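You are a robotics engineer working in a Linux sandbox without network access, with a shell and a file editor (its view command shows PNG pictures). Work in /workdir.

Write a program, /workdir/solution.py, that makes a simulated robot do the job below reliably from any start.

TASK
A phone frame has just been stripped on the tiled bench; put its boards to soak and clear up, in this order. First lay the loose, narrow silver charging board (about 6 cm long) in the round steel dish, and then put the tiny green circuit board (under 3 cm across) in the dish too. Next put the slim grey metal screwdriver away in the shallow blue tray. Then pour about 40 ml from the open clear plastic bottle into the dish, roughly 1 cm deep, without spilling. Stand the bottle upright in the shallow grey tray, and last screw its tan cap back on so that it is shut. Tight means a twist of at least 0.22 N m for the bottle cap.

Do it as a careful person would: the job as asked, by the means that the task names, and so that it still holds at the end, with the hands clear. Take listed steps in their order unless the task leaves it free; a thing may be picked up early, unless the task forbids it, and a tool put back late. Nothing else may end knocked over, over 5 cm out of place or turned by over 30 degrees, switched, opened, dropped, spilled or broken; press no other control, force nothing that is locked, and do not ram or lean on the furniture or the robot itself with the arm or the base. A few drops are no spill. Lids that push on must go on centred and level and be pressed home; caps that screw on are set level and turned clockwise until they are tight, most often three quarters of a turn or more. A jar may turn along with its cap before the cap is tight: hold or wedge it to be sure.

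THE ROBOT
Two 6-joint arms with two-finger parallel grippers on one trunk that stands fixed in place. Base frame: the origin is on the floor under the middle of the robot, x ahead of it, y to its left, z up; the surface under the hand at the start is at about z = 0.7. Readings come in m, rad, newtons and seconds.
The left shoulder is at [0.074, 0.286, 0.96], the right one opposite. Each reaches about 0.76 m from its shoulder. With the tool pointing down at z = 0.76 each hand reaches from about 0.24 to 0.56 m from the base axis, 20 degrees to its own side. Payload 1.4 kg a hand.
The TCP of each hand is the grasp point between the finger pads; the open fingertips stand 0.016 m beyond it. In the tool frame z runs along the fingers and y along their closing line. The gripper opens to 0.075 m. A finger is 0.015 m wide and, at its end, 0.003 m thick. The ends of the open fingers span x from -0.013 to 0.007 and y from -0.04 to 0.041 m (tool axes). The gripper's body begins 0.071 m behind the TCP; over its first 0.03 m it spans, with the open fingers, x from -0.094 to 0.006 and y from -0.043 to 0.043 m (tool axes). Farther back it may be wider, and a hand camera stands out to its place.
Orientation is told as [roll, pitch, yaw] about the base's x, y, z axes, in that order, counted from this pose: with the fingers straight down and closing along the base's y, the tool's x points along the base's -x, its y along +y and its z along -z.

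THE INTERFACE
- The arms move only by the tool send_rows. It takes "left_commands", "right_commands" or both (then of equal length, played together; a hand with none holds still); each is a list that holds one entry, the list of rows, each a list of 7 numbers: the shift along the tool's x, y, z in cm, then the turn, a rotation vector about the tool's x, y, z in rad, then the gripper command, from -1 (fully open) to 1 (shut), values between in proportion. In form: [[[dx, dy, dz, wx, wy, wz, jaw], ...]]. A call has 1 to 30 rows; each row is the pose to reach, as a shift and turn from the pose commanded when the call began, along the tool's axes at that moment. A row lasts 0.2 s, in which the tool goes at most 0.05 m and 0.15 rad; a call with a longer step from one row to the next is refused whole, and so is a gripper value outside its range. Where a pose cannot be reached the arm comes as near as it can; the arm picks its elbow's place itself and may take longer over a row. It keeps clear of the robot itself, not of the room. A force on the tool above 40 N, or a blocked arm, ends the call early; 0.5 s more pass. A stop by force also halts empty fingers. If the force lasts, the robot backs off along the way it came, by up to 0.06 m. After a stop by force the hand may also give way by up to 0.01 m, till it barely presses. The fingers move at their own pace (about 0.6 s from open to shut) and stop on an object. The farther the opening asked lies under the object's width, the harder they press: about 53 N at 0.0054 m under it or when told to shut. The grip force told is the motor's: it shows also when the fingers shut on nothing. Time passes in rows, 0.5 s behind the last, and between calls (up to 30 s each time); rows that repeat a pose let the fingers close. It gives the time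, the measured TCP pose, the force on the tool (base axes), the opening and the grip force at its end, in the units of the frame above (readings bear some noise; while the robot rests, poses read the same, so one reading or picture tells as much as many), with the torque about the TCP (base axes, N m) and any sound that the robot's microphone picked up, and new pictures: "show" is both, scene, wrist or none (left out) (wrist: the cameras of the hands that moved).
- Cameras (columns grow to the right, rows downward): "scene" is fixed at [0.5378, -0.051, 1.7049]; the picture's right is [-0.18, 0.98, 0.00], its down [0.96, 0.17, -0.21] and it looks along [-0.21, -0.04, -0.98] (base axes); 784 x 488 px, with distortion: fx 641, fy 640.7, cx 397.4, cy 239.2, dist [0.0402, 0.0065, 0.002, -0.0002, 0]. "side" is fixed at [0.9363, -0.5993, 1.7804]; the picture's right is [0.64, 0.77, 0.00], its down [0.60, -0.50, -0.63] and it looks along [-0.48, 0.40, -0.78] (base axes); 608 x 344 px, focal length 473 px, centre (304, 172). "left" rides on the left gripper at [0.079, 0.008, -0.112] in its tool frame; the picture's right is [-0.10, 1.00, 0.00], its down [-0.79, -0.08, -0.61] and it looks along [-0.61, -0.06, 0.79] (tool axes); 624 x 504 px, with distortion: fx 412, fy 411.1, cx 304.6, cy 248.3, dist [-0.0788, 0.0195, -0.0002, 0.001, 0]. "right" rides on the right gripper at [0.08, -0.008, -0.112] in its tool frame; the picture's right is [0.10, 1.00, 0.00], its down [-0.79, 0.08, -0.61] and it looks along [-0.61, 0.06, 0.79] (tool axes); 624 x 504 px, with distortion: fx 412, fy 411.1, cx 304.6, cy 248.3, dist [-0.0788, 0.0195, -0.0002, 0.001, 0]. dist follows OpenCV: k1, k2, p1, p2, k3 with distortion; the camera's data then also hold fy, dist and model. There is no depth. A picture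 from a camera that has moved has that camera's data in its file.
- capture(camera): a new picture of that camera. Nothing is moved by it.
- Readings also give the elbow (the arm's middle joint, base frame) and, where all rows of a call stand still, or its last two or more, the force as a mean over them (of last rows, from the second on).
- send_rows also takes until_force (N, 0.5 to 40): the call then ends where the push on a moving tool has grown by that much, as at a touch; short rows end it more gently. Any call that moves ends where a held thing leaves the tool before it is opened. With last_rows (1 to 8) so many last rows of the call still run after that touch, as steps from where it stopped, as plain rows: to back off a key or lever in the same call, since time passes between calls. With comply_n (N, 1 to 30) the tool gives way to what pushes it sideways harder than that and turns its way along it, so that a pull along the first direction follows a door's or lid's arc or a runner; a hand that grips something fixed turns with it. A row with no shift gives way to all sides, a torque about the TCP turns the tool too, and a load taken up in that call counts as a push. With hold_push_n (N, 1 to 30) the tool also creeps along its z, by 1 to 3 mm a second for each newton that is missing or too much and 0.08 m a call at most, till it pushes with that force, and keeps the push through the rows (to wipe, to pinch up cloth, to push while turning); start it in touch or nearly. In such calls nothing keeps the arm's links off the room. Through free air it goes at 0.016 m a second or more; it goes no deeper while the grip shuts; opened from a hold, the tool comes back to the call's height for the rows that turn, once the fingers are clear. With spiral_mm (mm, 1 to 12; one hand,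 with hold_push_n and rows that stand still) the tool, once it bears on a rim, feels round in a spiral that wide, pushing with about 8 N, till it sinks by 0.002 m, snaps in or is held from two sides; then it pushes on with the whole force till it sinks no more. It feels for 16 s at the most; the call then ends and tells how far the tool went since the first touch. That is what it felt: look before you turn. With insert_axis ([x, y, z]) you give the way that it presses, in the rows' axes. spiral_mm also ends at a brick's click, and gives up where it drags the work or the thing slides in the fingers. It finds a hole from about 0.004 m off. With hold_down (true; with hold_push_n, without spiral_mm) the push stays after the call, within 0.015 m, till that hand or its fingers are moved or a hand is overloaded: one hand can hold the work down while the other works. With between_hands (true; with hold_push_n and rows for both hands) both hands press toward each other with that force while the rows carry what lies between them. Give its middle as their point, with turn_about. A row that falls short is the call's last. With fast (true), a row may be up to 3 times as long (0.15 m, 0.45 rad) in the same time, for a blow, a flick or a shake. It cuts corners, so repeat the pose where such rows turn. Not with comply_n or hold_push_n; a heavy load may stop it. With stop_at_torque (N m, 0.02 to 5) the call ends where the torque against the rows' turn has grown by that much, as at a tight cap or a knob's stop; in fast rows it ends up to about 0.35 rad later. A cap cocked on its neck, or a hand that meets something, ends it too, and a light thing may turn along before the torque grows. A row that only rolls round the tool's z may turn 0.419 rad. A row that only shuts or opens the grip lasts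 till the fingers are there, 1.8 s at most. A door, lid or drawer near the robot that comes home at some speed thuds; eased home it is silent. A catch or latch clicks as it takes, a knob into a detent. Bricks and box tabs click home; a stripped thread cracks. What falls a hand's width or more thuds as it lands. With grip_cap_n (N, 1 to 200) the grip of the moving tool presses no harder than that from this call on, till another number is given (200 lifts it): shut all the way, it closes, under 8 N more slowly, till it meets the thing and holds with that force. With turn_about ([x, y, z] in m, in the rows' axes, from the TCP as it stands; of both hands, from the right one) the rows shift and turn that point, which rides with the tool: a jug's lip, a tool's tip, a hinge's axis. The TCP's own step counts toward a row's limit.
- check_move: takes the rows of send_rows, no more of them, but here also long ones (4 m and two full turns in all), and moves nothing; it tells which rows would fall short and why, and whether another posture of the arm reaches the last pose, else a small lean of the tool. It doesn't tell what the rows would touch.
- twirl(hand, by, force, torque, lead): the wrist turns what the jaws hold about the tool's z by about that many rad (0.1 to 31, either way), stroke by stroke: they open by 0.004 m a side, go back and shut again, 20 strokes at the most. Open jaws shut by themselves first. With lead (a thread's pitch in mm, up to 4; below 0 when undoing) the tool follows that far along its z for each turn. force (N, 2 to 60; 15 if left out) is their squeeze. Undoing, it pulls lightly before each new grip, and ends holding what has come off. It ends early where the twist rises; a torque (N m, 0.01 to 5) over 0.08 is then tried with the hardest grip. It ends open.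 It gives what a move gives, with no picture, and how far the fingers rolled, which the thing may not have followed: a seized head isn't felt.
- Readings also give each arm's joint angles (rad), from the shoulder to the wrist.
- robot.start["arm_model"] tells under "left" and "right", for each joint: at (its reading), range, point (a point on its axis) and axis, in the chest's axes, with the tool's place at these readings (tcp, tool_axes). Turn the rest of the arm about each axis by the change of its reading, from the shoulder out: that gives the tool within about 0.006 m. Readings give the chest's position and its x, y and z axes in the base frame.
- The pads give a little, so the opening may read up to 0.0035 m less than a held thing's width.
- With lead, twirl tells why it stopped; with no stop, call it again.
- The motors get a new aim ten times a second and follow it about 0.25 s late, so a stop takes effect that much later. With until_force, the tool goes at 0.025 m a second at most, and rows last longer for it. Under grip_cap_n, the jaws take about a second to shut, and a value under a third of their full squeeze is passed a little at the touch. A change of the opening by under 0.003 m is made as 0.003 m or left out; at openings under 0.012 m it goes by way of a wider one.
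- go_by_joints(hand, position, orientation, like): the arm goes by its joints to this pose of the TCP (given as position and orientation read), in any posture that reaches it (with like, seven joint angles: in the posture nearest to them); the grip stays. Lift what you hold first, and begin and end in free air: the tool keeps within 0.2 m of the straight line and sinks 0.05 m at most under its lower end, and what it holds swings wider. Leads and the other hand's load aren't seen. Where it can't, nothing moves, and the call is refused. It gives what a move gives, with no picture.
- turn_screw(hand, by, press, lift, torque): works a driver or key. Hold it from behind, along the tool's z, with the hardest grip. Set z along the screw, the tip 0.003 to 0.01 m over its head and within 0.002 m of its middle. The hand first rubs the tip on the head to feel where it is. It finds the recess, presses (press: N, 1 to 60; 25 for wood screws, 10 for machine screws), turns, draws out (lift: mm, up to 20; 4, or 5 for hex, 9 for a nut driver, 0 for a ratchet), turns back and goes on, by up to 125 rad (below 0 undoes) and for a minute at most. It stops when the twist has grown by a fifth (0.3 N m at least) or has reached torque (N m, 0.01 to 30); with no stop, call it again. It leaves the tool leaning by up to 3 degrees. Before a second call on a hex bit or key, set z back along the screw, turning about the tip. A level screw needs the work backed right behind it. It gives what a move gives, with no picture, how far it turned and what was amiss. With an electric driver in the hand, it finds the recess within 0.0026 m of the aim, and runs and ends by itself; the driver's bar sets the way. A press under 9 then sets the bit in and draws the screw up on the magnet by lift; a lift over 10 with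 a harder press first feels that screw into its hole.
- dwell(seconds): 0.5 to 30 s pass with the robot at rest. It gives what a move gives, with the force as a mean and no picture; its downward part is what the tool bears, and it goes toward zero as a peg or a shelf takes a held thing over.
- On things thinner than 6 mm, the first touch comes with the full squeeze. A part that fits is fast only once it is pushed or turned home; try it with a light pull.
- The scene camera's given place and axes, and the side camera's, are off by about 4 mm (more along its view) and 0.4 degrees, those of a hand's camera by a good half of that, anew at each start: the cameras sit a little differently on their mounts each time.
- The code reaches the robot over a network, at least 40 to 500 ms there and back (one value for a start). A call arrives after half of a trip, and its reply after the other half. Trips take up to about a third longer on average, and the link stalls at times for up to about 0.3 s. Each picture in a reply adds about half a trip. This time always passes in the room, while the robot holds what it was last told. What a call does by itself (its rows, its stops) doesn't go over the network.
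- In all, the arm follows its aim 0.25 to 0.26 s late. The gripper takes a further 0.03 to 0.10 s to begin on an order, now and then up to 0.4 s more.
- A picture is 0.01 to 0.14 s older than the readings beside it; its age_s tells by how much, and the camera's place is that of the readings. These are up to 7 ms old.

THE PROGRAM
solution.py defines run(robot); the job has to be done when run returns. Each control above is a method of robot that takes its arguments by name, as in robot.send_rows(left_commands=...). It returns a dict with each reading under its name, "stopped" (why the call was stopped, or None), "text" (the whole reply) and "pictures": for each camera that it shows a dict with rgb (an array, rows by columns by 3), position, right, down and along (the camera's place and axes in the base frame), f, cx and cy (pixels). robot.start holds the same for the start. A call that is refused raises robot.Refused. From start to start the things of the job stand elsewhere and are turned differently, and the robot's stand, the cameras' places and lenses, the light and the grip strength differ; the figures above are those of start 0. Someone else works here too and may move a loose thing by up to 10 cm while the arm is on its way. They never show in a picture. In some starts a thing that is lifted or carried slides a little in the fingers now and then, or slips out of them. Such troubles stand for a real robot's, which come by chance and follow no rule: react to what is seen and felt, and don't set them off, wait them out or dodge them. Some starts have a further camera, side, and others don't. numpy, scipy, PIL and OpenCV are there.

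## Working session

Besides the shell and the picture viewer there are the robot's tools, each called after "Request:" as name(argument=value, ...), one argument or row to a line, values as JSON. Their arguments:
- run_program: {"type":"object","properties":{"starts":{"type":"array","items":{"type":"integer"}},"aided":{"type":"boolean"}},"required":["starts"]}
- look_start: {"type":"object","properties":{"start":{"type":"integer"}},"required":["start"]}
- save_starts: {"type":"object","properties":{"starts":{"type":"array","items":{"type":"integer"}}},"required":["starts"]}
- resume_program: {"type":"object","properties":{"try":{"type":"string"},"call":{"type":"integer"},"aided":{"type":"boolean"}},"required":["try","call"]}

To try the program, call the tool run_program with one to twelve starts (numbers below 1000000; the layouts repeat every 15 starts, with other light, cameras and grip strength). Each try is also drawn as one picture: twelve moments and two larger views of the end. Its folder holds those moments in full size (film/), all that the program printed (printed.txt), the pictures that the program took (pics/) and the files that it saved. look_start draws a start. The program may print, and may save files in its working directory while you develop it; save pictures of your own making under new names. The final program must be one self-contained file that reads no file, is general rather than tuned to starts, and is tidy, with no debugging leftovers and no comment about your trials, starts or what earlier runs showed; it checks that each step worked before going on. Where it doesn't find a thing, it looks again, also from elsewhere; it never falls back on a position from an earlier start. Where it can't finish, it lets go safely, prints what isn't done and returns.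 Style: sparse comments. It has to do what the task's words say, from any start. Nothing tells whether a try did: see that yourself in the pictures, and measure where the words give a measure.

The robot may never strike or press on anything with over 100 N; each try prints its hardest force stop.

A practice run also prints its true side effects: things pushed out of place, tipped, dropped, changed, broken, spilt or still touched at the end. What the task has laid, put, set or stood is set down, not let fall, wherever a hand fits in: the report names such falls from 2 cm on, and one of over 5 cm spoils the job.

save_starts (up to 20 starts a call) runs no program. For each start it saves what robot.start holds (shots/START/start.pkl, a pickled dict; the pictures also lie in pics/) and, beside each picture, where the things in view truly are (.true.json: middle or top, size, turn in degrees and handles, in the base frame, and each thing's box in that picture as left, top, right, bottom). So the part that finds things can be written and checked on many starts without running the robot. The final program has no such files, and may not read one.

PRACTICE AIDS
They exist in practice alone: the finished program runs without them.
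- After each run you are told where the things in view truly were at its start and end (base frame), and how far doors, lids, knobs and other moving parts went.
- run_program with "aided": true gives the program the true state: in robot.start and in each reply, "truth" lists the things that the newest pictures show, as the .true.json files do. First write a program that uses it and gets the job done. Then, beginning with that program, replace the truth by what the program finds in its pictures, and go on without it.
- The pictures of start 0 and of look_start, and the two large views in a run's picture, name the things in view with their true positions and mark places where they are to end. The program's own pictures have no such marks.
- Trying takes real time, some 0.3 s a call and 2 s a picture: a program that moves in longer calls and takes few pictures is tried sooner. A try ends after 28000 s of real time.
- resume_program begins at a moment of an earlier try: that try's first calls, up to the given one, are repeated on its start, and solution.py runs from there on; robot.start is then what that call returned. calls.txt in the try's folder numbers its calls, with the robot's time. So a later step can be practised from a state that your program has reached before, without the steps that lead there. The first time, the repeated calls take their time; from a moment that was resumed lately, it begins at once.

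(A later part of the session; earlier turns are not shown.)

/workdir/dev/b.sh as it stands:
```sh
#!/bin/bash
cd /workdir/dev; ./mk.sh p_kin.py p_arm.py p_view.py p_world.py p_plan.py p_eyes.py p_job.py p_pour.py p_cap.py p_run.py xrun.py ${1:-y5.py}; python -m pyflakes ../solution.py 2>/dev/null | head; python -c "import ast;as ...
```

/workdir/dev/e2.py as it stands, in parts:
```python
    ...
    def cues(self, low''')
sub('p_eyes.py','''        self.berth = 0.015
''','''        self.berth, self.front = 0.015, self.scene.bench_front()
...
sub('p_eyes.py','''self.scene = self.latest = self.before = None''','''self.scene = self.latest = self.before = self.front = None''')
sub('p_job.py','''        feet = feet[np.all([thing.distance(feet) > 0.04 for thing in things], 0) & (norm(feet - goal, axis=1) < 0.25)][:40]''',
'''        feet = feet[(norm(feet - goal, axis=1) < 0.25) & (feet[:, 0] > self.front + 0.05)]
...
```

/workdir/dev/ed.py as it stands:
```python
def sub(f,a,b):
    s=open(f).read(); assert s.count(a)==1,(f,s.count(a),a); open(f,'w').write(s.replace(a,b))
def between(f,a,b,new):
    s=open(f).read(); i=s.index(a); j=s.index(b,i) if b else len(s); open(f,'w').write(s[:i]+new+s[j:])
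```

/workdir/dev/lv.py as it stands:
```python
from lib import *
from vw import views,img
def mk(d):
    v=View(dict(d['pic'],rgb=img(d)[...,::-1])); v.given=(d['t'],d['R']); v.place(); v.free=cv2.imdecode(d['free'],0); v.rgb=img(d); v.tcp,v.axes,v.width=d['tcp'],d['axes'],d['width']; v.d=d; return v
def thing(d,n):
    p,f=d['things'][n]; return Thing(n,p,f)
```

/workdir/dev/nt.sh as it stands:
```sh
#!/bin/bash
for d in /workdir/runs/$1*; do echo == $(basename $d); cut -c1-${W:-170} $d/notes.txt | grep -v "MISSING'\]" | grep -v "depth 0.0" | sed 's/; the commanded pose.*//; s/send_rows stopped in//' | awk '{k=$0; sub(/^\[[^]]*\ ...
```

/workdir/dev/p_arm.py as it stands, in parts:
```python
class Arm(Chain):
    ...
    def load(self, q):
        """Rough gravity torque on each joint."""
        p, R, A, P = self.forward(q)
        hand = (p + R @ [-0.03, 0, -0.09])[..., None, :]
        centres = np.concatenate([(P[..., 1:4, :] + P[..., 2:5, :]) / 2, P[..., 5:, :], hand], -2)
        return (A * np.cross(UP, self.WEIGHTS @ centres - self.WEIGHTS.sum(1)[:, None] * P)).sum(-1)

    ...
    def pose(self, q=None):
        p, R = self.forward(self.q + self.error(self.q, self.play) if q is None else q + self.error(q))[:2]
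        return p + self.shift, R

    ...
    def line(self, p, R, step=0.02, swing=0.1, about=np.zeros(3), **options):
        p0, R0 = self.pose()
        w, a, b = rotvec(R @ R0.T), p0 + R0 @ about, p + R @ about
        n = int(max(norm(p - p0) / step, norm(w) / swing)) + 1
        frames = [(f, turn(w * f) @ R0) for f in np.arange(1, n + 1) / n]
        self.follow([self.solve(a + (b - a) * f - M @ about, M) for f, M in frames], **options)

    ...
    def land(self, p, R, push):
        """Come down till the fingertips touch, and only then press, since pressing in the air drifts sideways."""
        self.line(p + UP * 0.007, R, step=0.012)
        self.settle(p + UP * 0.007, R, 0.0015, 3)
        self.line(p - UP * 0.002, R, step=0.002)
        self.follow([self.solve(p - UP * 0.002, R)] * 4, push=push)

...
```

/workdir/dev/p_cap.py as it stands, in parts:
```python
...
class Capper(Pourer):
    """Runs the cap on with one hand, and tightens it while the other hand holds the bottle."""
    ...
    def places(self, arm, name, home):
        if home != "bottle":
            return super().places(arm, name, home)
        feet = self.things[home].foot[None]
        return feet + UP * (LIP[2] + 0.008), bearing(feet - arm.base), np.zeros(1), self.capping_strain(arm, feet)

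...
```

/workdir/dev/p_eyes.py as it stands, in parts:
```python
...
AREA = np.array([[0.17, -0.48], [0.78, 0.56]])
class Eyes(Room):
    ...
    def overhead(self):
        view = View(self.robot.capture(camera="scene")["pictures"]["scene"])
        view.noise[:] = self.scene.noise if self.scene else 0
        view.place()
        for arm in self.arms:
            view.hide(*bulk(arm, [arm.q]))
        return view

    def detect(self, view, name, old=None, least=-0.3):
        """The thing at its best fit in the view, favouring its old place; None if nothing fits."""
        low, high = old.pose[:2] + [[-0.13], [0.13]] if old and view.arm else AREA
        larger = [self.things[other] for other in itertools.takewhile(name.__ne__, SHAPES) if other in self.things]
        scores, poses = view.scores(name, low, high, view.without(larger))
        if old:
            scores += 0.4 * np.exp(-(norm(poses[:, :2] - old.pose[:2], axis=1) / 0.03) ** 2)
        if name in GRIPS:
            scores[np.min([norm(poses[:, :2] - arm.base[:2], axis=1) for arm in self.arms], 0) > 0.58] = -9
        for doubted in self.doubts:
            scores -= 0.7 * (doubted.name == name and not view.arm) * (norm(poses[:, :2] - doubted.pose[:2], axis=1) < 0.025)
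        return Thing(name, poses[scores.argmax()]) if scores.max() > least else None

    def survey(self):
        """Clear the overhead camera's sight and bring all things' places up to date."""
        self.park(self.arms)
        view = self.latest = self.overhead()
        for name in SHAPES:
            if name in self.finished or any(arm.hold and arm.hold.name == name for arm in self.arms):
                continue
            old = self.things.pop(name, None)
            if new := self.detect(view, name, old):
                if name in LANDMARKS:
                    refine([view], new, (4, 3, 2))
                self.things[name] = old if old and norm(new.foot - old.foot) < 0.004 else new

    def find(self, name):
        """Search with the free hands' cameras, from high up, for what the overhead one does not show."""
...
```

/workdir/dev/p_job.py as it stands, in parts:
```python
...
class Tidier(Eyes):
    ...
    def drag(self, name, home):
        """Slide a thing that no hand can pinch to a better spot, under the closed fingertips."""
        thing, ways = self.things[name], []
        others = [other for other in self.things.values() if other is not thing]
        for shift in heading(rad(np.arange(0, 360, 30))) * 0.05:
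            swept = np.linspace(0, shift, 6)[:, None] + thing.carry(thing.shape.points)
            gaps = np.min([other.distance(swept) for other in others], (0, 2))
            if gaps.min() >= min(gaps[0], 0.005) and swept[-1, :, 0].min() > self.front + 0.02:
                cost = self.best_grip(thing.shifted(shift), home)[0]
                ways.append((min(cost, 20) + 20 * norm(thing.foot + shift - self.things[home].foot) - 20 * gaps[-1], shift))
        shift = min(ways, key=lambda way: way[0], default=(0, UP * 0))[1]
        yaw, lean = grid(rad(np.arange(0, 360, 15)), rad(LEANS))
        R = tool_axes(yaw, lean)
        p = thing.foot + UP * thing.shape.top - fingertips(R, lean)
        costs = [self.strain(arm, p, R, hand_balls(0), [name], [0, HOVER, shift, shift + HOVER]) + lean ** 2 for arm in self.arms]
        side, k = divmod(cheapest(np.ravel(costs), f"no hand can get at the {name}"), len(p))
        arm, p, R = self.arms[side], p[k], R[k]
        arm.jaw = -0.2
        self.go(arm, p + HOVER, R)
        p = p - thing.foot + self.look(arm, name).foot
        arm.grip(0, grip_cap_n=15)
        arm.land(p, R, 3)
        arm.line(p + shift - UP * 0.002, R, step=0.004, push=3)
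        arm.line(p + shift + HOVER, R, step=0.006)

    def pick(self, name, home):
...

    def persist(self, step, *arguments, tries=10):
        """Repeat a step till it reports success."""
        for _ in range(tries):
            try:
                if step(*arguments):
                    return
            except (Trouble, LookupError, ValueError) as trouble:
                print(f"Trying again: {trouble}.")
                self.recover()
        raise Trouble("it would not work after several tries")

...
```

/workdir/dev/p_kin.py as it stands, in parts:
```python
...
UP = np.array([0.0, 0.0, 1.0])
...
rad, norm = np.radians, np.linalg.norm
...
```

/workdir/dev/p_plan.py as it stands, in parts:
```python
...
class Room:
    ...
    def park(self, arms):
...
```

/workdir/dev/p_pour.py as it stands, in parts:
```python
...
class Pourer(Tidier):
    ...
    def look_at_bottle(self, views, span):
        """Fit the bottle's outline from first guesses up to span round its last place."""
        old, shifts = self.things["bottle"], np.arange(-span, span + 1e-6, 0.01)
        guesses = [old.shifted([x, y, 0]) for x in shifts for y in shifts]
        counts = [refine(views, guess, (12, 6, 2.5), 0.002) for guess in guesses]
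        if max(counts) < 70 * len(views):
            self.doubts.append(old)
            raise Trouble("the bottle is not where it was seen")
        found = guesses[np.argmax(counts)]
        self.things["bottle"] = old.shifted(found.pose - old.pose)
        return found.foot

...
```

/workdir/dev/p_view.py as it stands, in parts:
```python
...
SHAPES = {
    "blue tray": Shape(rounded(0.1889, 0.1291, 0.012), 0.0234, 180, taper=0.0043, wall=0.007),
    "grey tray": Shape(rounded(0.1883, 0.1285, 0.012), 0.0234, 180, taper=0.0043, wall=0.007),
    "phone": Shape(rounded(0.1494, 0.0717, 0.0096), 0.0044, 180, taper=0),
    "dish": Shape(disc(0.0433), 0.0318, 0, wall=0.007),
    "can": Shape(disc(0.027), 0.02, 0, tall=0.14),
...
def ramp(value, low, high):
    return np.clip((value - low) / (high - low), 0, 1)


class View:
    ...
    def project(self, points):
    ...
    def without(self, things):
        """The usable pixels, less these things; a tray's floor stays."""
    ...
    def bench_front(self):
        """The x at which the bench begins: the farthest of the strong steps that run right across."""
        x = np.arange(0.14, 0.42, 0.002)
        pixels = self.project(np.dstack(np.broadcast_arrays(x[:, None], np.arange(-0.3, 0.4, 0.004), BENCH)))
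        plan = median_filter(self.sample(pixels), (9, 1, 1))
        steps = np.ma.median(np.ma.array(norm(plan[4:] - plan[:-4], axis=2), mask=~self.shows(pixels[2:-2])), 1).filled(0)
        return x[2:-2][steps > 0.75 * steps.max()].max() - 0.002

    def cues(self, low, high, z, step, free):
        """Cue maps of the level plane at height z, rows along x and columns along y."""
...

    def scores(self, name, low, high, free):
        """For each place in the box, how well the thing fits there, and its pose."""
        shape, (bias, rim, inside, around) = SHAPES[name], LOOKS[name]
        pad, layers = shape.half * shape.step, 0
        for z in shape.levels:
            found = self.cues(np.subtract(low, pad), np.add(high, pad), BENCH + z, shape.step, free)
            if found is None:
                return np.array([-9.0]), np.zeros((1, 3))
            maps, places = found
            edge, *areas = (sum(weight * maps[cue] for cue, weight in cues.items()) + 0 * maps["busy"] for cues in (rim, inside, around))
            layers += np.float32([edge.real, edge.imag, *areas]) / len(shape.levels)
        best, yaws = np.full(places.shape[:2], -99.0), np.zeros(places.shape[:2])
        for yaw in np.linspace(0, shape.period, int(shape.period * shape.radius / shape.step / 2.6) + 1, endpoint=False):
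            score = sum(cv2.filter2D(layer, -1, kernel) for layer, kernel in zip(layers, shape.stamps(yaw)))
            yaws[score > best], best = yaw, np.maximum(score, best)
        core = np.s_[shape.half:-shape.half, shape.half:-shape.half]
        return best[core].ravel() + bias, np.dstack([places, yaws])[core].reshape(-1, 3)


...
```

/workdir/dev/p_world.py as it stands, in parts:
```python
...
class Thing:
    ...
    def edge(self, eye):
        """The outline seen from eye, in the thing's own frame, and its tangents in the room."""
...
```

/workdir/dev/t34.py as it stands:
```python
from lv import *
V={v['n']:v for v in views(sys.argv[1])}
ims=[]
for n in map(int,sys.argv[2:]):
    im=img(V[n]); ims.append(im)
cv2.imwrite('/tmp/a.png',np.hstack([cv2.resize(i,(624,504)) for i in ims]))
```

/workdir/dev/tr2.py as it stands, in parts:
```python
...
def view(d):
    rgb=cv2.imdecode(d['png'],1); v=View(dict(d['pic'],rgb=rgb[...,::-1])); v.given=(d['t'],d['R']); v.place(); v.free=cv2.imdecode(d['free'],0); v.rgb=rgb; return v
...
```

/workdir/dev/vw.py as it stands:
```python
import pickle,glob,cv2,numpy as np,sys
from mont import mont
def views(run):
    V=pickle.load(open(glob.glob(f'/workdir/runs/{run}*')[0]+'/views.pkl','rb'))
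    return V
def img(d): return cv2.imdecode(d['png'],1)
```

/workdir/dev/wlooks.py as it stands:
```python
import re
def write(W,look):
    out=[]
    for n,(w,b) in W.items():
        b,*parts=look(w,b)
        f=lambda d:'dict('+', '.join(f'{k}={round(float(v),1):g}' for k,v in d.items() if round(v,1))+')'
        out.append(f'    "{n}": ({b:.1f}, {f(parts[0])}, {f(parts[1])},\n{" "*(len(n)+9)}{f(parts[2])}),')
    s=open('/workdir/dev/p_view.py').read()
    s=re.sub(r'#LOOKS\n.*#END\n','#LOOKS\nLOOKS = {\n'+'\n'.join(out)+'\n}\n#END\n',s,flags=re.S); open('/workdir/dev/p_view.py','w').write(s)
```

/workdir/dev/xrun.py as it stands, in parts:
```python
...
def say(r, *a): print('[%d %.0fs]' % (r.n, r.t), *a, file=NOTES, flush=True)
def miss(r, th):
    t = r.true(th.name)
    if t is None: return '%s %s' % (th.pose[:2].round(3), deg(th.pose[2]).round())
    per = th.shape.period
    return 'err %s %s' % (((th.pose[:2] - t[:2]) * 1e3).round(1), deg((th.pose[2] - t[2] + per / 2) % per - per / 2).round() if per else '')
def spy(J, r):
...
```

View /tmp/a.png

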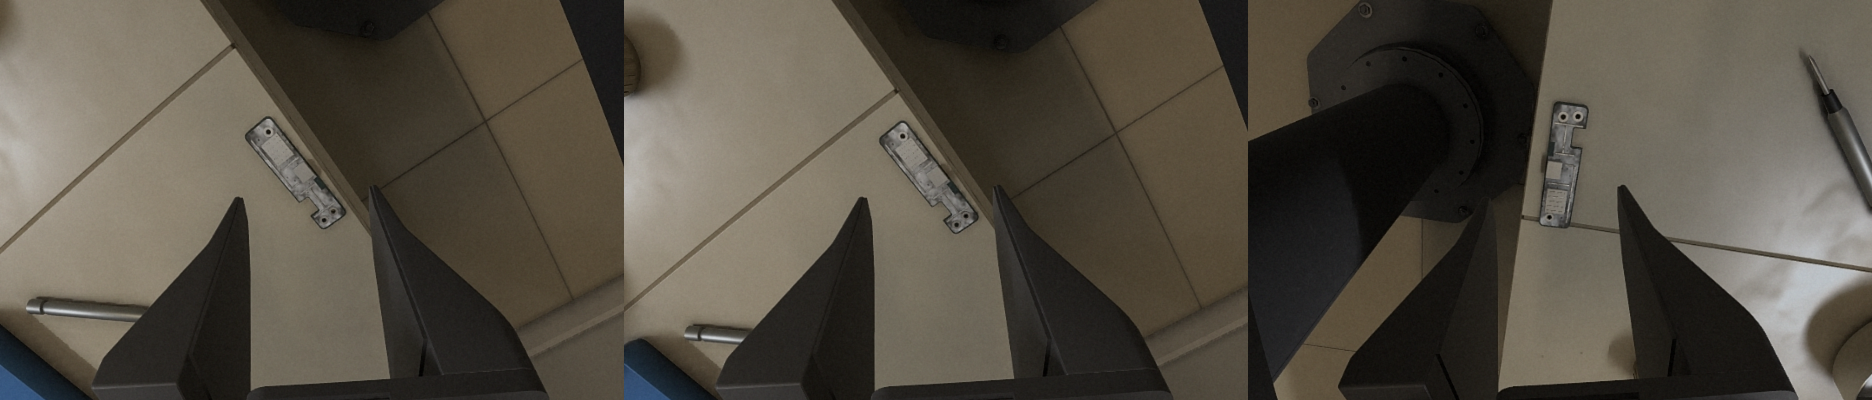

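```bash
cd /workdir/dev; export OMP_NUM_THREADS=1; python - <<'E'
from ed import *
sub('p_job.py','''        arm.land(p, R, 3)
        arm.line(p + shift - UP * 0.002, R, step=0.004, push=3)
''','''        arm.land(p, R, 3)
        p[2] = arm.pose()[0][2]
        arm.line(p + shift, R, step=0.004, push=3)
''')
sub('p_job.py','tries=10','tries=14')
E
cat t58.py; timeout 500 python t58.py 052
```

```text
from lv import *
import glob,re
for d in sorted(sum([glob.glob('/workdir/runs/%s*'%a) for a in sys.argv[1:]],[])):
    N=open(d+'/notes.txt').read(); V={v['n']:v for v in pickle.load(open(d+'/views.pkl','rb'))}; seated=re.findall(r'\[(\d+) \d+s\] seated',N); prev=-9; line=[]
    for n in map(int,re.findall(r'\[(\d+) \d+s\] bottle err',N)):
        if n-prev<5: continue
        prev=n; e=V[n]; v=mk(e); t=e['truth']['alcohol bottle']['centre']; off=np.median([e['things'][k][0][:2]-e['truth'][m]['centre'][:2] for k,m in(('dish','steel alcohol dish'),('grey tray','grey scrap tray'),('blue tray','blue board tray'))],0)
        b=Thing('bottle',np.r_[t[:2]+off,0],t[2]-.078); b.capped=bool(seated) and n>int(seated[-1])+3
        sh=np.arange(-.03,.031,.01); G=[b.shifted([x+.003,y-.002,0]) for x in sh for y in sh]; c=np.array([refine([v],g,(12,6,2.5),.002) for g in G]); dist=np.array([norm(g.foot[:2]-b.foot[:2]) for g in G])
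        line.append('%d%s %d/%d(%.0f)'%(n,'C'*b.capped,c[dist<.006].max(initial=0),c[dist>.008].max(),dist[dist>.008][c[dist>.008].argmax()]*1e3))
    print(d[-12:],' | '.join(line))
052_start242 98 137/76(11) | 183 100/93(16) | 195 107/52(9) | 217C 197/74(23) | 249C 169/84(20)
052_start248 162 114/101(10) | 233 115/86(22) | 248 96/62(10) | 256 96/57(9) | 278C 188/87(16) | 315C 174/73(21)
052_start250 115 126/77(34) | 185 106/81(37) | 198 106/73(8) | 220C 173/94(29) | 260C 155/73(11)
052_start251 112 121/59(36) | 182 109/85(22) | 195 127/45(16) | 217C 153/76(29) | 247C 167/86(20)
```

```bash
cd /workdir/dev; export OMP_NUM_THREADS=1; python - <<'E'
from ed import *
sub('p_pour.py','if max(counts) < 70 * len(views):','if max(counts) < 35 * (len(views) + 1):')
E
cat > y9.py <<'E'
def main(r):
    J = Capper(r); wrapm, keep = spy(J, r); J.persist(J.calibrate)
    for name in ('charger', 'chip', 'screwdriver', 'cap', 'bottle', 'dish', 'grey tray'):
        old = J.things.pop(name); n = len(r.views)
        try: J.find(name); say(r, 'found', name, len(r.views) - n, miss(r, J.things[name]))
        except Trouble as e: say(r, name, e, len(r.views) - n)
        J.things[name] = old
    J.park(J.arms)
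E
./b.sh y9.py
```

```text
(no output)
```

Request:
run_program(
  starts=[263,244],
  aided=true,
)

```text
start 263: the program ran to its end; ended at 106 s after 38 calls; force stops 0; side effects: none; picture: runs/053_start263/film.png
truly, at the start (base frame, m): charging board middle [0.252, 0.194, 0.702], turned 3.0 degrees; dish top [0.49, 0.074, 0.704], turned 12.0 degrees; small circuit board middle [0.325, 0.334, 0.701], turned 169.0 degrees; steel alcohol dish middle [0.49, 0.074, 0.716], turned 12.0 degrees; grey precision screwdriver middle [0.388, 0.196, 0.704], turned 140.0 degrees; board tray top [0.52, 0.24, 0.702], turned -90.0 degrees; alcohol bottle middle [0.604, -0.235, 0.778], turned 60.0 degrees; scrap tray top [0.352, -0.109, 0.702], turned -23.0 degrees; grey scrap tray middle [0.352, -0.109, 0.712], turned -23.0 degrees; bottle cap middle [0.34, 0.04, 0.711], turned -90.0 degrees; blue board tray middle [0.52, 0.24, 0.712], turned -90.0 degrees; stripped phone frame middle [0.6, 0.0, 0.703], turned -90.0 degrees; foil tape strip middle [0.584, 0.038, 0.702], turned -90.0 degrees; foil tape tail middle [0.604, 0.038, 0.702], turned to -0.2 degrees (shut 0.0, open 100.0); foil tape tail middle [0.62, 0.038, 0.702], turned to 0.2 degrees (shut 0.0, open 100.0)
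truly, at the end (base frame, m): charging board middle [0.252, 0.194, 0.702], turned 3.0 degrees; dish top [0.49, 0.074, 0.704], turned 12.0 degrees; small circuit board middle [0.325, 0.334, 0.701], turned 169.0 degrees; steel alcohol dish middle [0.49, 0.074, 0.716], turned 12.0 degrees; grey precision screwdriver middle [0.388, 0.196, 0.704], turned 140.0 degrees; board tray top [0.52, 0.24, 0.702], turned -90.0 degrees; alcohol bottle middle [0.604, -0.235, 0.778], turned 60.0 degrees; scrap tray top [0.352, -0.109, 0.702], turned -23.0 degrees; stripped phone frame middle [0.6, 0.0, 0.703], turned -90.0 degrees; foil tape tail middle [0.62, 0.038, 0.702], turned to 0.2 degrees (shut 0.0, open 100.0); foil tape tail middle [0.604, 0.038, 0.702], turned to -0.2 degrees (shut 0.0, open 100.0); foil tape strip middle [0.584, 0.038, 0.702], turned -90.0 degrees; far board catch middle [0.632, 0.062, 0.703], slid to -0.0 (shut 0.0, open 0.001); near board catch middle [0.568, 0.062, 0.703], slid to -0.0 (shut 0.0, open 0.001); grey scrap tray middle [0.352, -0.109, 0.712], turned -23.0 degrees; curved tweezers middle [0.834, -0.036, 0.951], turned -55.0 degrees
truly, parts that move: foil tape tail turns from 0 (shut) to 100 (open) degrees: -0.2 at the start, -0.2 to -0.2 on the way, -0.2 at the end; foil tape tail turns from 0 (shut) to 100 (open) degrees: 0.2 at the start, 0.2 to 0.2 on the way, 0.2 at the end; near board catch slides from 0 (shut) to 1 (open) mm: -0 at the start, -0 to -0 on the way, -0 at the end; far board catch slides from 0 (shut) to 1 (open) mm: -0 at the start, -0 to -0 on the way, -0 at the end; foil tape tail turns from 0 (shut) to 100 (open) degrees: -0.2 at the start, -0.2 to -0.2 on the way, -0.2 at the end
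Traceback (most recent call last):
  File "solution.py", line 1680, in run
    try: main(r)
         ~~~~^^^
  File "solution.py", line 1687, in main
    old = J.things.pop(name); n = len(r.views)
KeyError: 'charger'

start 244: the program ran to its end; ended at 337 s after 123 calls; force stops 0; side effects: none; picture: runs/053_start244/film.png
truly, at the start (base frame, m): charging board middle [0.351, 0.145, 0.702], turned 121.0 degrees; dish top [0.449, 0.091, 0.704], turned 64.0 degrees; small circuit board middle [0.324, 0.197, 0.701], turned 99.0 degrees; steel alcohol dish middle [0.449, 0.091, 0.716], turned 64.0 degrees; grey precision screwdriver middle [0.38, 0.282, 0.704], turned 151.0 degrees; board tray top [0.52, 0.29, 0.702], turned -90.0 degrees; alcohol bottle middle [0.587, -0.184, 0.778], turned 6.0 degrees; scrap tray top [0.382, -0.128, 0.702], turned 18.0 degrees; grey scrap tray middle [0.382, -0.128, 0.712], turned 18.0 degrees; bottle cap middle [0.34, 0.09, 0.711], turned -90.0 degrees; blue board tray middle [0.52, 0.29, 0.712], turned -90.0 degrees; foil tape strip middle [0.584, 0.088, 0.702], turned -90.0 degrees; foil tape tail middle [0.604, 0.088, 0.702], turned to -0.2 degrees (shut 0.0, open 100.0); stripped phone frame middle [0.6, 0.05, 0.703], turned -90.0 degrees; foil tape tail middle [0.62, 0.088, 0.702], turned to 0.2 degrees (shut 0.0, open 100.0); empty red can middle [0.566, 0.504, 0.768], turned -132.0 degrees
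truly, at the end (base frame, m): charging board middle [0.351, 0.145, 0.702], turned 121.0 degrees; dish top [0.449, 0.091, 0.704], turned 64.0 degrees; small circuit board middle [0.324, 0.197, 0.701], turned 99.0 degrees; steel alcohol dish middle [0.449, 0.091, 0.716], turned 64.0 degrees; grey precision screwdriver middle [0.38, 0.282, 0.704], turned 151.0 degrees; board tray top [0.52, 0.29, 0.702], turned -90.0 degrees; alcohol bottle middle [0.587, -0.184, 0.778], turned 6.0 degrees; scrap tray top [0.382, -0.128, 0.702], turned 18.0 degrees; sponge middle [0.43, -0.658, 0.716]; empty red can middle [0.566, 0.504, 0.768], turned -132.0 degrees; blue phone cover middle [0.325, -0.745, 0.711], turned 0.0 degrees; blue board tray middle [0.52, 0.29, 0.712], turned -90.0 degrees; blue donor phone middle [0.325, -0.745, 0.706], turned 0.0 degrees; donor phone screen middle [0.325, -0.745, 0.701], slid to 0.0001 (shut 0.0, open 0.001); grey scrap tray middle [0.382, -0.128, 0.712], turned 18.0 degrees; bottle cap middle [0.34, 0.09, 0.711], turned -90.0 degrees
truly, parts that move: foil tape tail turns from 0 (shut) to 100 (open) degrees: -0.2 at the start, -0.2 to -0.2 on the way, -0.2 at the end; foil tape tail turns from 0 (shut) to 100 (open) degrees: 0.2 at the start, 0.2 to 0.2 on the way, 0.2 at the end; foil tape tail turns from 0 (shut) to 100 (open) degrees: -0.2 at the start, -0.2 to -0.2 on the way, -0.2 at the end; far board catch slides from 0 (shut) to 1 (open) mm: -0 at the start, -0 to -0 on the way, -0 at the end; near board catch slides from 0 (shut) to 1 (open) mm: -0 at the start, -0 to -0 on the way, -0 at the end; curved tweezers arm turns from 0 (shut) to 4 (open) degrees: -0 at the start, -0 to -0 on the way, -0 at the end; donor phone screen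 slides from 0 (shut) to 1 (open) mm: 0.1 at the start, 0.1 to 0.1 on the way, 0.1 at the end
```

```bash
cd /workdir/dev; ./nt.sh 053
```

```text
== 053_start244
[38 110s] calib [-0.6 -0.  -0.5 -2.3 -2.1 -5. ] [-0.3 -0.2 -0.5 -2.8  1.7 -2.9] eye [ 1.4  1.3 -3.9] [-1.3 -2.1  1.2] noise [0.9 1.1 1.7] 16 err [-3.6 -0.8] 
[43 125s] found charger 2 err [-1.  -2.5] -3.0
[71 206s] chip the chip is not to be seen 13
[74 215s] found screwdriver 1 err [-1.5 -6. ] 0.0
[76 221s] found cap 1 err [-3.5 -0. ] 
[97 268s] bottle the bottle is not to be seen 10
[108 293s] found dish 5 err [-3.  2.] 
[122 331s] found grey tray 6 err [-5. -1.] -2.0
== 053_start263
[38 105s] calib [ 0.5  0.1  0.3  2.1  2.9 -1.7] [-0.1 -0.2 -0.  -2.3 -0.9  0.4] eye [-3.2  0.2  1.7] [ 0.3  1.5 -2.1] noise [0.7 0.7 2.4] 16 err [-1.3 -4.2] 
```

```bash
cd /workdir/dev; export OMP_NUM_THREADS=1; cat > t67.py <<'E'
from lv import *
NM={'bottle': 'alcohol bottle','cap': 'bottle cap', 'charger': 'charging board', 'chip': 'small circuit board', 'screwdriver': 'grey precision screwdriver'}
run,name,a,b=sys.argv[1],sys.argv[2],int(sys.argv[3]),int(sys.argv[4])
for d in views(run):
    if not a<=d['n']<=b: continue
    v=mk(d); T=np.array(d['truth'][NM[name]]['centre']); px=v.project(T)
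    if not (0<px[0]<v.free.shape[1] and 0<px[1]<v.free.shape[0]): continue
    larger=[thing(d,o) for o in itertools.takewhile(name.__ne__,SHAPES) if o in d['things']]
    s,p=v.scores(name,*AREA,v.without(larger)); near=norm(p[:,:2]-T[:2],axis=1)<.014
    print(d['n'],d['tag'],px.round(),'dist %.2f'%norm(T-v.t),'true %.2f'%s[near].max(initial=-9),'other %.2f'%s[norm(p[:,:2]-T[:2],axis=1)>.03].max())
E
timeout 500 python t67.py 053_start244 chip 0 71;echo; timeout 500 python t67.py 053_start244 bottle 77 97; echo; timeout 100 python t67.py 053_start263 charger 0 38; sed -n '/#LOOKS/,/#END/p' p_view.py
```

```text
3 scene [308. 281.] dist 1.39 true 2.88 other -0.85
10 left [492. 165.] dist 0.31 true 2.49 other -0.94
12 left [135. 159.] dist 0.31 true 2.43 other -1.59
16 left [532. 235.] dist 0.19 true 2.20 other -1.49
18 left [55. 88.] dist 0.38 true 2.59 other -1.32
20 left [97. 32.] dist 0.24 true 2.23 other 0.13
25 right [391. 421.] dist 0.54 true -2.40 other -1.61
27 right [304. 290.] dist 0.50 true 2.60 other -1.44
29 right [247. 326.] dist 0.64 true 2.86 other -0.90
36 right [296. 338.] dist 0.51 true 2.56 other -1.46
47 left [196. 209.] dist 0.37 true -0.25 other -1.38
55 left [184. 237.] dist 0.47 true -2.38 other -1.62

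78 left [358. 402.] dist 0.47 true -2.60 other -1.57
80 left [103. 486.] dist 0.74 true -4.60 other -1.90
88 left [388. 224.] dist 0.36 true -1.12 other -1.28
90 left [ 40. 470.] dist 0.54 true -4.60 other -1.90

3 scene [380. 159.] dist 1.12 true -0.65 other -0.40
27 right [343. 358.] dist 0.59 true 1.01 other -0.94
29 right [403. 448.] dist 0.40 true -6.60 other -1.62
34 right [389. 310.] dist 0.68 true -0.99 other -1.16
36 right [335. 421.] dist 0.36 true -6.22 other -1.47
#LOOKS
LOOKS = {
    "blue tray": (-2.4, dict(edge=0.7, hard=0.8), dict(blue=4.8),
                  dict()),
    "grey tray": (-4.4, dict(edge=2.8, hard=2.6), dict(blue=-2, grey=3.6, dark=2.1, black=-1.5),
                  dict(grey=-3.3)),
    "phone": (-4.3, dict(edge=1.7, hard=1.5), dict(tan=-3.2, dark=2, black=-0.9, busy=1.1),
              dict(tan=4.1, bright=-2.5, hidden=1.6)),
    "dish": (-6.4, dict(edge=2.6, hard=3.7), dict(grey=2.2, tan=-1.2, bright=1.8, busy=3.1, hidden=1.3),
             dict(grey=-1.5, hidden=1.8)),
    "can": (-6.9, dict(edge=3.8, hard=3.6), dict(tan=0.9, green=-2.2, red=0.8, sharp=6.5),
            dict(green=-2.9, dark=0.8, black=-2, sharp=2.1, hidden=1.5)),
    "bottle": (-2.3, dict(edge=4.8, hard=2.7), dict(grey=2.2, tan=-1.9, black=-1.6),
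               dict(grey=-2.7, tan=2.5, black=-2, busy=-0.6, sharp=-1.4, hidden=-2.3)),
    "chip": (-2.4, dict(edge=3.2), dict(grey=-0.9, green=2.5, sharp=0.9),
             dict(tan=-2, busy=-1.9)),
    "cap": (-2.6, dict(edge=4.5, hard=2.9), dict(tan=1, dark=-3.2, busy=-1, hidden=-1.2),
            dict(tan=-2.3, dark=1.8, black=-2.9, busy=-1.6, hidden=-1.1)),
    "charger": (-2.7, dict(edge=1.1, hard=3.1), dict(grey=2.7, tan=-2.1, dark=-9.8, busy=3.3, sharp=2),
                dict(blue=-5.2, grey=-6.4, bright=-4.5, busy=-7, hidden=-3.9)),
    "screwdriver": (-4.5, dict(edge=2.1), dict(grey=2.3, tan=-4, dark=5.1, bright=1.9, black=-3.1, sharp=2.5),
                    dict(grey=-5.6, tan=-2, dark=-6.7, black=-5, busy=4.2, hidden=-6.9)),
}
#END
```

```bash
cd /workdir/dev; cat t52.py; echo ----; cat t53.py; echo ---; cat t59.py; echo ---; cat mkset.py
```

```text
from tr2 import *
import wlooks
BASES=np.array([[.06,.3],[.06,-.3]])
def clean(n,rows):
    out=[]
    for r in rows:
        run,k,hand=r[2]; f=r[1]
        if n in SMALL and norm(BASES-r[3][:2],axis=1).min()>.58: continue
        if n in SMALL and r[0] and (f[FE.index('i_hidden')]>.02 or f[FE.index('a_hidden')]>.2): continue
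        if n=='screwdriver' and r[0] and not hand and (run in('shot139','shot19','shot106','shot121','shot107','shot5') or 'start217' in run and k==3): continue
        out.append(r)
    return out
if __name__=='__main__':
  for n in sys.argv[1:]:
    n=n.replace('_',' '); W,rows=pickle.load(open(f'tr_{n}.pkl','rb')); rows=clean(n,rows)
    W=fit(rows); report(n,rows,W)
    for h in (False,True):
        sub=[r for r in rows if r[2][2]==h]
        if sub: report(n+' only',sub,fit(sub,l1=.002,l2=.0005))
----
from t52 import *
WW={}
for n in SHAPES:
    W,rows=pickle.load(open(f'tr_{n}.pkl','rb')); rows=clean(n,rows)
    rows=[r for r in rows if not(n=='charger' and (r[2][0]=='shot116' and r[0] or r[2][:2]==(r[2][0],89) and r[2][0].startswith('019') and not r[0]))]
    W=fit(rows,l1=.008); sc=np.array([r[1]@[W[0][f] for f in FE]+W[1] for r in rows])
    rows=[r for r,s in zip(rows,sc) if not(r[0] and s<-1.2)]
    W=fit(rows,l1=.006); W=fit(rows,[k for k,v in W[0].items() if abs(v)>(.75 if n in('charger','screwdriver') else .5)],l1=.001,l2=.0007); sc,y=report(n,rows,W); WW[n]=W
    by={}
    for r,s in zip(rows,sc): by.setdefault(r[2],[None,-9]); by[r[2]][1-r[0]]=max(s,by[r[2]][1-r[0]] or -9)
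    m=sorted((p-q,k) for k,(p,q) in by.items() if p is not None); print('     margins',[(round(a,1),k[0][:12]+'H'*k[2]) for a,k in m[:4]])
wlooks.write(WW,look)
---
from tr2 import *
D=[d for d in pickle.load(open('set.pkl','rb')) if not d['hand']]
e=[view(d).bench_front()-layout(int(d['key'][0].split('start')[-1].replace('shot',''))%15)['cap'][0]+.1 for d in D]; print(np.percentile(e,[0,2,10,50,90,98,100]))
---
from lv import *
import glob,json
cv2.setNumThreads(1)
NAMES = {'bottle': 'alcohol bottle', 'blue tray': 'blue board tray', 'grey tray': 'grey scrap tray', 'cap': 'bottle cap', 'charger': 'charging board', 'chip': 'small circuit board', 'screwdriver': 'grey precision screwdriver', 'dish': 'steel alcohol dish', 'phone': 'stripped phone frame', 'can': 'empty red can'}
def lay(s):
    tr=layout(s%15)
    if s%15: tr['blue']=np.r_[tr['cap'][:2]+[.18,.2],-np.pi/2]
    tr['phone']=np.r_[tr['cap'][:2]+[.26,-.04],-np.pi/2]; tr['can']=np.r_[tr['cap'][:2]+[.226,.414],0]
    return truths(tr)
def reg(v,T):
    marks=[Thing(n,T[n]) for n in LANDMARKS]; v.spread=np.repeat([.005,rad(.45)],3)
    aim_roughly(v,marks,rad(1.2))
    for reach in (5,3,2,2):
        match_things(v,marks,reach); adjust([v],[],scale=reach/5)
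    return agreement(v)
def pack(key,v,T,gone,hand):
    return dict(key=key,png=cv2.imencode('.png',v.rgb)[1],pic=v.pic,t=v.t,R=v.R,free=cv2.imencode('.png',v.free)[1],T=T,gone=gone,hand=hand)
try: D=pickle.load(open('set.pkl','rb'))
except FileNotFoundError: D=[]
have={d['key'][0] for d in D}
for s in list(range(20))+list(range(100,140)):
    if 'shot%d'%s in have: continue
    st=load(s); T=lay(s); p=st['pictures']['scene']; v=View(p); v.rgb=p['rgb'][...,::-1].copy(); v.pic={k:x for k,x in p.items() if k!='rgb'}
    for t in json.load(open(glob.glob(f'/workdir/shots/{s}/pics/*scene.true.json')[0]))['things']:
        for n,m in NAMES.items():
            if m==t['name']: T[n]=np.array([*t['centre'][:2],rad(t['yaw']+90*(n=='charger'))])
    for h in HANDS:
        a=Arm(Fake(st),h); x,R,A,P=a.forward(a.q)
        for seg in ((P[1],P[2]),(P[2],P[3]),(P[3],P[5]),(P[5],x),(x+R@[.079,0,-.112],x+R@[-.05,0,-.09])):
            v.cover(v.free,np.vstack([np.array(seg)+d*.055 for d in np.vstack([np.eye(3),-np.eye(3)])]),4)
    g=reg(v,T); D.append(pack(('shot%d'%s,0),v,T,set(),False))
    if g[1]<.6: print('poor',s,g)
for f in sorted(glob.glob('/workdir/runs/*/views.pkl')):
    run=f.split('/')[-2]
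    if run in have: continue
    V=pickle.load(open(f,'rb')); s=int(run.split('start')[1]); last=None; ns=nh=0
    if not V or not V[0].get('truth'): continue
    for i,d in enumerate(V):
        T=lay(s); gone=set(); stale=set()
        for n,m in NAMES.items():
            if t:=d['truth'].get(m):
                T[n]=np.array([*t['centre'][:2],rad(t['yaw']+90*(n=='charger'))])
                if t['centre'][2]>{'bottle':.7795,'can':.77,'dish':.717,'cap':.7125,'blue tray':.713,'grey tray':.713,'phone':.704,'charger':.7035,'chip':.7025,'screwdriver':.7055}[n]: gone.add(n)
                if t['at']!=d['n']: stale.add(n)
        if 'bottle' in gone and d['tag']!='scene' or d.get('label'): continue
        v=mk(d); v.pic=d['pic']
        if d['tag']=='scene':
            sig=tuple(np.round(np.concatenate([T[n][:2] for n in T]),2))
            if sig==last or ns>=5 or 'cap' in gone or d['truth'].get(NAMES['bottle'],{}).get('tilt',0)>3 or d['truth'].get(NAMES['bottle'],{'centre':[0,0,0]})['centre'][2]>.785: continue
            last=sig; ns+=1; v.given=(np.array(d['pic']['position']),nearest_rotation(np.column_stack([d['pic'][k] for k in('right','down','along')]))); v.place(); g=reg(v,T)
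            if g[1]<.6: print('poor',run,d['n'],g)
        else:
            if v.R[2,2]>-.5 or nh>=22 or d['n']<38 and i%3: continue
            nh+=1
            off=[d['things'][n][0][:2]-T[n][:2] for n in LANDMARKS if n in d['things']]; off=np.median(off,0)
            if d['n']<38:
                v.spread=np.repeat([.015,.06],3)
                if not Eyes.register(v,[Thing(n,T[n]) for n in LANDMARKS],rad(8)): continue
            else: v.t=v.t-np.r_[off,0]
        e=pack((run,d['n']),v,T,gone,d['tag']!='scene'); e['stale']=stale; D.append(e)
pickle.dump(D,open('set.pkl','wb')); print(len(D),sum(d['hand'] for d in D))
```

```bash
cd /workdir/dev; export OMP_NUM_THREADS=1; python - <<'E'
from ed import *
sub('p_view.py','''    def scores(self, name, low, high, free):
        """For each place in the box, how well the thing fits there, and its pose."""''','''    def scores(self, name, low, high, free, front=0.0):
        """For each place in the box, how well the thing fits there, and its pose; what lies off the bench does not count."""''')
sub('p_view.py','''            edge, *areas = (sum(weight * maps[cue] for cue, weight in cues.items()) + 0 * maps["busy"] for cues in (rim, inside, around))
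            layers += np.float32([edge.real, edge.imag, *areas]) / len(shape.levels)''','''            edge, body, ring = (sum(weight * maps[cue] for cue, weight in cues.items()) + 0 * maps["busy"] for cues in (rim, inside, around))
            ring = np.where(places[..., 0] > front + 0.005, ring, np.median(ring[maps["hidden"] == 0]))
            layers += np.float32([edge.real, edge.imag, body - 9 * (places[..., 0] < front - 0.02), ring]) / len(shape.levels)''')
E
sed -n 1,12p tr2.py | cut -c1-220; cat > t68.py <<'E'
from tr2 import *
D=[d for d in pickle.load(open('set.pkl','rb')) if not d['hand'] and d['key'][0].startswith('shot')]
B=np.array([[.06,.3],[.06,-.3]]); R={}
for d in D:
    s=int(d['key'][0][4:]); v=view(d); f=v.bench_front(); T=d['T']
    for n in ('charger','chip','screwdriver','cap'):
        near=T[n][0]-f<.05
        if not near and s%4: continue
        free=v.without([Thing(o,T[o]) for o in itertools.takewhile(n.__ne__,SHAPES)]); o=[]
        for fr in (0,f):
            sc,p=v.scores(n,AREA[0],[.66,.5],free,fr); dd=norm(p[:,:2]-T[n][:2],axis=1); ok=norm(p[:,None,:2]-B,axis=2).min(1)<.58
            o+=[sc[dd<.012].max(),sc[(dd>.04)&ok].max()]
        R.setdefault((n,bool(near)),[]).append((s,*o))
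for k,r in R.items():
    r=np.array(r); print(k,len(r),'old true',np.sort(r[:,1])[:4].round(1),'margin',np.sort(r[:,1]-r[:,2])[:4].round(1),'| new true',np.sort(r[:,3])[:4].round(1),'margin',np.sort(r[:,3]-r[:,4])[:4].round(1),'other',r[:,2].max().round(1),r[:,4].max().round(1))
E
time timeout 570 python t68.py
```

```text
from lib import *
cv2.setNumThreads(1)
CU=['blue','grey','tan','green','red','dark','bright','black','busy','sharp','hidden']; FE=['edge','hard']+['i_'+c for c in CU]+['a_'+c for c in CU]
ORDER=list(SHAPES); LO,HI=AREA; SMALL=('chip','cap','charger','screwdriver')
def look(w,b): return (b,{k:w.get(k,0) for k in('edge','hard')},{c:w.get('i_'+c,0) for c in CU},{c:w.get('a_'+c,0) for c in CU})
def unlook(L): return {**L[1],**{'i_'+k:v for k,v in L[2].items()},**{'a_'+k:v for k,v in L[3].items()}},L[0]
def view(d):
    rgb=cv2.imdecode(d['png'],1); v=View(dict(d['pic'],rgb=rgb[...,::-1])); v.given=(d['t'],d['R']); v.place(); v.free=cv2.imdecode(d['free'],0); v.rgb=rgb; return v
def box(v,hand):
    g=np.moveaxis(np.mgrid[LO[0]:HI[0]:.01,LO[1]:HI[1]:.01,.7:.8],0,-1)[:,:,0]; ok=v.shows(v.project(g))
    if hand: ok&=norm(g-v.t,axis=2)<.42
    if ok.sum()<10: return None
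('charger', True) 24 old true [-5.5 -5.1 -3.9 -1.2] margin [-4.4 -4.3 -3.2 -0.4] | new true [-4.6 -4.  -3.  -0.7] margin [-3.8 -3.7 -2.6 -1.7] other -0.1 1.7
('chip', True) 17 old true [-2.4 -1.8  0.6  2.1] margin [-0.9 -0.4  1.9  3.5] | new true [-2.4 -1.4  0.8  2.5] margin [-1.4 -0.4  2.1  3.5] other -0.9 -0.9
('screwdriver', False) 13 old true [-10.1  -9.2  -8.9  -8.3] margin [-9.3 -8.  -7.5 -7.2] | new true [-10.1  -9.2  -8.9  -8.3] margin [-9.3 -8.6 -7.7 -7.2] other 1.8 1.8
('cap', False) 15 old true [-4.9 -4.7 -4.7  2.2] margin [-3.4 -3.3 -3.1  3.4] | new true [-4.9 -4.7 -4.7  2.2] margin [-3.7 -3.4 -3.3  2.7] other -0.7 -0.2
('screwdriver', True) 9 old true [-7.5 -7.5 -7.4 -5.4] margin [-6.5 -6.3 -6.1 -4.5] | new true [-7.5 -5.8 -5.7 -5.6] margin [-6.5 -5.2 -4.8 -4.7] other 1.6 1.6
('charger', False) 9 old true [-6.6 -6.1 -2.9 -1.7] margin [-6.3 -5.2 -1.7 -0.7] | new true [-6.6 -6.1 -2.9 -1.7] margin [-6.5 -6.3 -2.3 -1.3] other -0.3 1.0
('chip', False) 10 old true [-2.4 -2.4  2.2  2.2] margin [-1.2 -1.   3.4  3.5] | new true [-2.4 -2.4  2.2  2.2] margin [-1.3 -1.2  3.4  3.4] other -1.0 -1.0
real	5m2.160s
user	5m1.558s
sys	0m0.352s
```

```bash
cd /workdir/dev; export OMP_NUM_THREADS=1; cat > t68.py <<'E'
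from tr2 import *
from lv import views,mk,thing
import glob
n=sys.argv[1]; NM={'cap': 'bottle cap', 'charger': 'charging board', 'chip': 'small circuit board', 'screwdriver': 'grey precision screwdriver'}
B=np.array([[.06,.3],[.06,-.3]])
for f in sorted(glob.glob('/workdir/runs/04[4-8]*/views.pkl')+glob.glob('/workdir/runs/05[23]*/views.pkl')):
    V=[d for d in pickle.load(open(f,'rb')) if d['tag']=='scene']
    if not V: continue
    d=V[min(1,len(V)-1)]; v=mk(d); T=np.array(d['truth'][NM[n]]['centre']); fr=v.bench_front()
    th={k:thing(d,k) for k in d['things']}
    free=v.without([th[o] for o in itertools.takewhile(n.__ne__,SHAPES) if o in th]); o=''
    for F in (0,fr):
        sc,p=v.scores(n,AREA[0],[fr+.09,.5],free,F); dd=norm(p[:,:2]-T[:2],axis=1); ok=(norm(p[:,None,:2]-B,axis=2).min(1)<.58)&(dd>.04); k=np.where(ok,sc,-99).argmax()
        o+=' | true %.1f other %.1f at %.0f,%.2f'%(sc[dd<.012].max(initial=-9),sc[k],(p[k,0]-fr)*1e3,p[k,1])
    if T[0]-fr<.04 or sc[k]>-.8: print(f.split('/')[-2][-3:],'%.0f'%((T[0]-fr)*1e3),o)
E
(timeout 570 python t68.py charger > /tmp/c.txt &  timeout 570 python t68.py screwdriver > /tmp/s.txt; wait); cat /tmp/c.txt; echo; cat /tmp/s.txt
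```

```text
210 46  | true 1.6 other -0.8 at 3,0.09 | true 1.6 other 1.6 at -9,-0.13
212 41  | true 1.0 other -1.2 at 1,0.24 | true 2.0 other 1.6 at -8,-0.06
217 68  | true 2.2 other -1.1 at 8,-0.38 | true 2.2 other -0.3 at -3,0.09
228 138  | true -9.0 other -1.1 at 3,0.44 | true -9.0 other -0.6 at 1,0.27
229 113  | true -9.0 other -1.4 at 32,-0.39 | true -9.0 other 1.2 at -8,-0.06
230 174  | true -9.0 other -1.2 at 90,0.07 | true -9.0 other 1.2 at -6,-0.12
236 38  | true 1.1 other -1.2 at 43,0.07 | true 2.2 other 0.9 at -9,0.03
237 69  | true 2.2 other -1.3 at 3,0.42 | true 2.2 other -0.0 at -0,-0.03
231 51  | true 1.0 other -1.0 at 3,0.18 | true 1.0 other 0.9 at -2,0.06
233 14  | true 1.2 other -1.0 at 37,-0.45 | true 2.7 other 0.7 at -8,0.05
234 105  | true -9.0 other -1.0 at 1,0.19 | true -9.0 other 1.3 at -5,-0.14
235 28  | true 0.9 other -1.3 at 36,-0.40 | true 2.5 other 0.3 at -12,0.08
238 132  | true -9.0 other -0.9 at 1,0.20 | true -9.0 other 1.6 at -6,-0.13
239 135  | true -9.0 other -1.2 at 40,-0.44 | true -9.0 other 1.0 at -6,-0.05
242 43  | true 2.4 other -1.1 at -1,-0.31 | true 3.4 other 0.4 at -3,-0.17
248 12  | true -0.1 other -1.0 at 36,-0.45 | true 1.5 other 0.0 at -4,0.02
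250 24  | true 0.8 other -0.9 at 44,-0.40 | true 2.4 other 0.8 at -7,0.03
251 36  | true 0.7 other -1.0 at 34,0.07 | true 1.8 other 1.5 at -7,-0.08
244 115  | true -9.0 other -0.9 at 6,0.45 | true -9.0 other -0.1 at 37,-0.40
263 14  | true -0.7 other -1.2 at 49,-0.45 | true 1.2 other -0.2 at 2,-0.18

212 114  | true -9.0 other 0.8 at 75,0.25 | true -9.0 other 0.8 at 75,0.25
217 41  | true -1.6 other -0.4 at 83,0.28 | true -1.2 other -0.1 at 4,0.07
228 39  | true 3.0 other 1.4 at 29,0.37 | true 3.0 other 1.4 at 29,0.37
230 126  | true -9.0 other -0.6 at -56,0.50 | true -9.0 other -0.8 at 5,-0.48
237 151  | true -9.0 other 0.4 at 12,-0.47 | true -9.0 other -0.1 at 12,-0.47
231 58  | true 1.8 other -0.6 at 74,0.34 | true 1.8 other -0.6 at 74,0.34
239 60  | true 3.3 other 0.5 at 38,0.22 | true 3.3 other 0.5 at 72,0.15
242 116  | true -9.0 other 0.5 at 77,0.25 | true -9.0 other 0.5 at 77,0.25
251 157  | true -9.0 other -0.3 at 4,-0.30 | true -9.0 other -0.3 at 4,-0.30
244 144  | true -9.0 other 1.8 at 90,-0.21 | true -9.0 other 1.8 at 90,-0.21
263 150  | true -9.0 other 1.1 at 81,-0.03 | true -9.0 other 1.1 at 81,-0.03
```

```bash
cd /workdir/dev; export OMP_NUM_THREADS=1; python - <<'E'
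from ed import *
sub('p_view.py','''body - 9 * (places[..., 0] < front - 0.02), ring])''','''body, ring])''')
sub('p_view.py','''        core = np.s_[''','''        best -= 3 * ramp(front - places[..., 0], -0.008, 0)
        core = np.s_[''')
sub('p_eyes.py','view.scores(name, low, high, view.without(larger))','view.scores(name, low, high, view.without(larger), self.front)')
sub('p_eyes.py','''        view = self.latest = self.overhead()
''','''        view = self.latest = self.overhead()
        if not self.scene:
            self.front = view.bench_front()
''')
E
python t34.py 053_start244 47 55 88; python - <<'E'
import cv2
im=cv2.imread('/tmp/a.png'); cv2.imwrite('/tmp/a.png',cv2.resize(im[:400],None,fx=.8,fy=.8))
E
timeout 500 python t68.py charger | cut -d'|' -f1,3
```

```text
210 46  | true 1.6 other 0.7 at -117,-0.08
212 41  | true 2.0 other -0.1 at 9,-0.19
217 68  | true 2.2 other -0.4 at 8,0.05
228 138  | true -9.0 other -0.8 at 31,-0.08
229 113  | true -9.0 other -0.2 at -40,0.01
230 174  | true -9.0 other 0.4 at -54,-0.46
236 38  | true 2.2 other 0.3 at -138,-0.02
237 69  | true 2.2 other -0.7 at 39,0.07
231 51  | true 1.0 other 0.2 at -39,-0.15
233 14  | true 2.6 other -0.3 at 38,0.12
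234 105  | true -9.0 other -0.0 at -32,-0.23
235 28  | true 2.5 other -0.4 at -41,0.06
238 132  | true -9.0 other -0.4 at 39,0.03
239 135  | true -9.0 other 0.1 at -66,-0.05
248 12  | true 1.5 other -0.2 at 39,0.12
250 24  | true 2.4 other 0.1 at 39,-0.40
251 36  | true 1.8 other 0.1 at -154,-0.09
244 115  | true -9.0 other -0.1 at 37,-0.40
263 14  | true 1.2 other -0.3 at 8,-0.23
```

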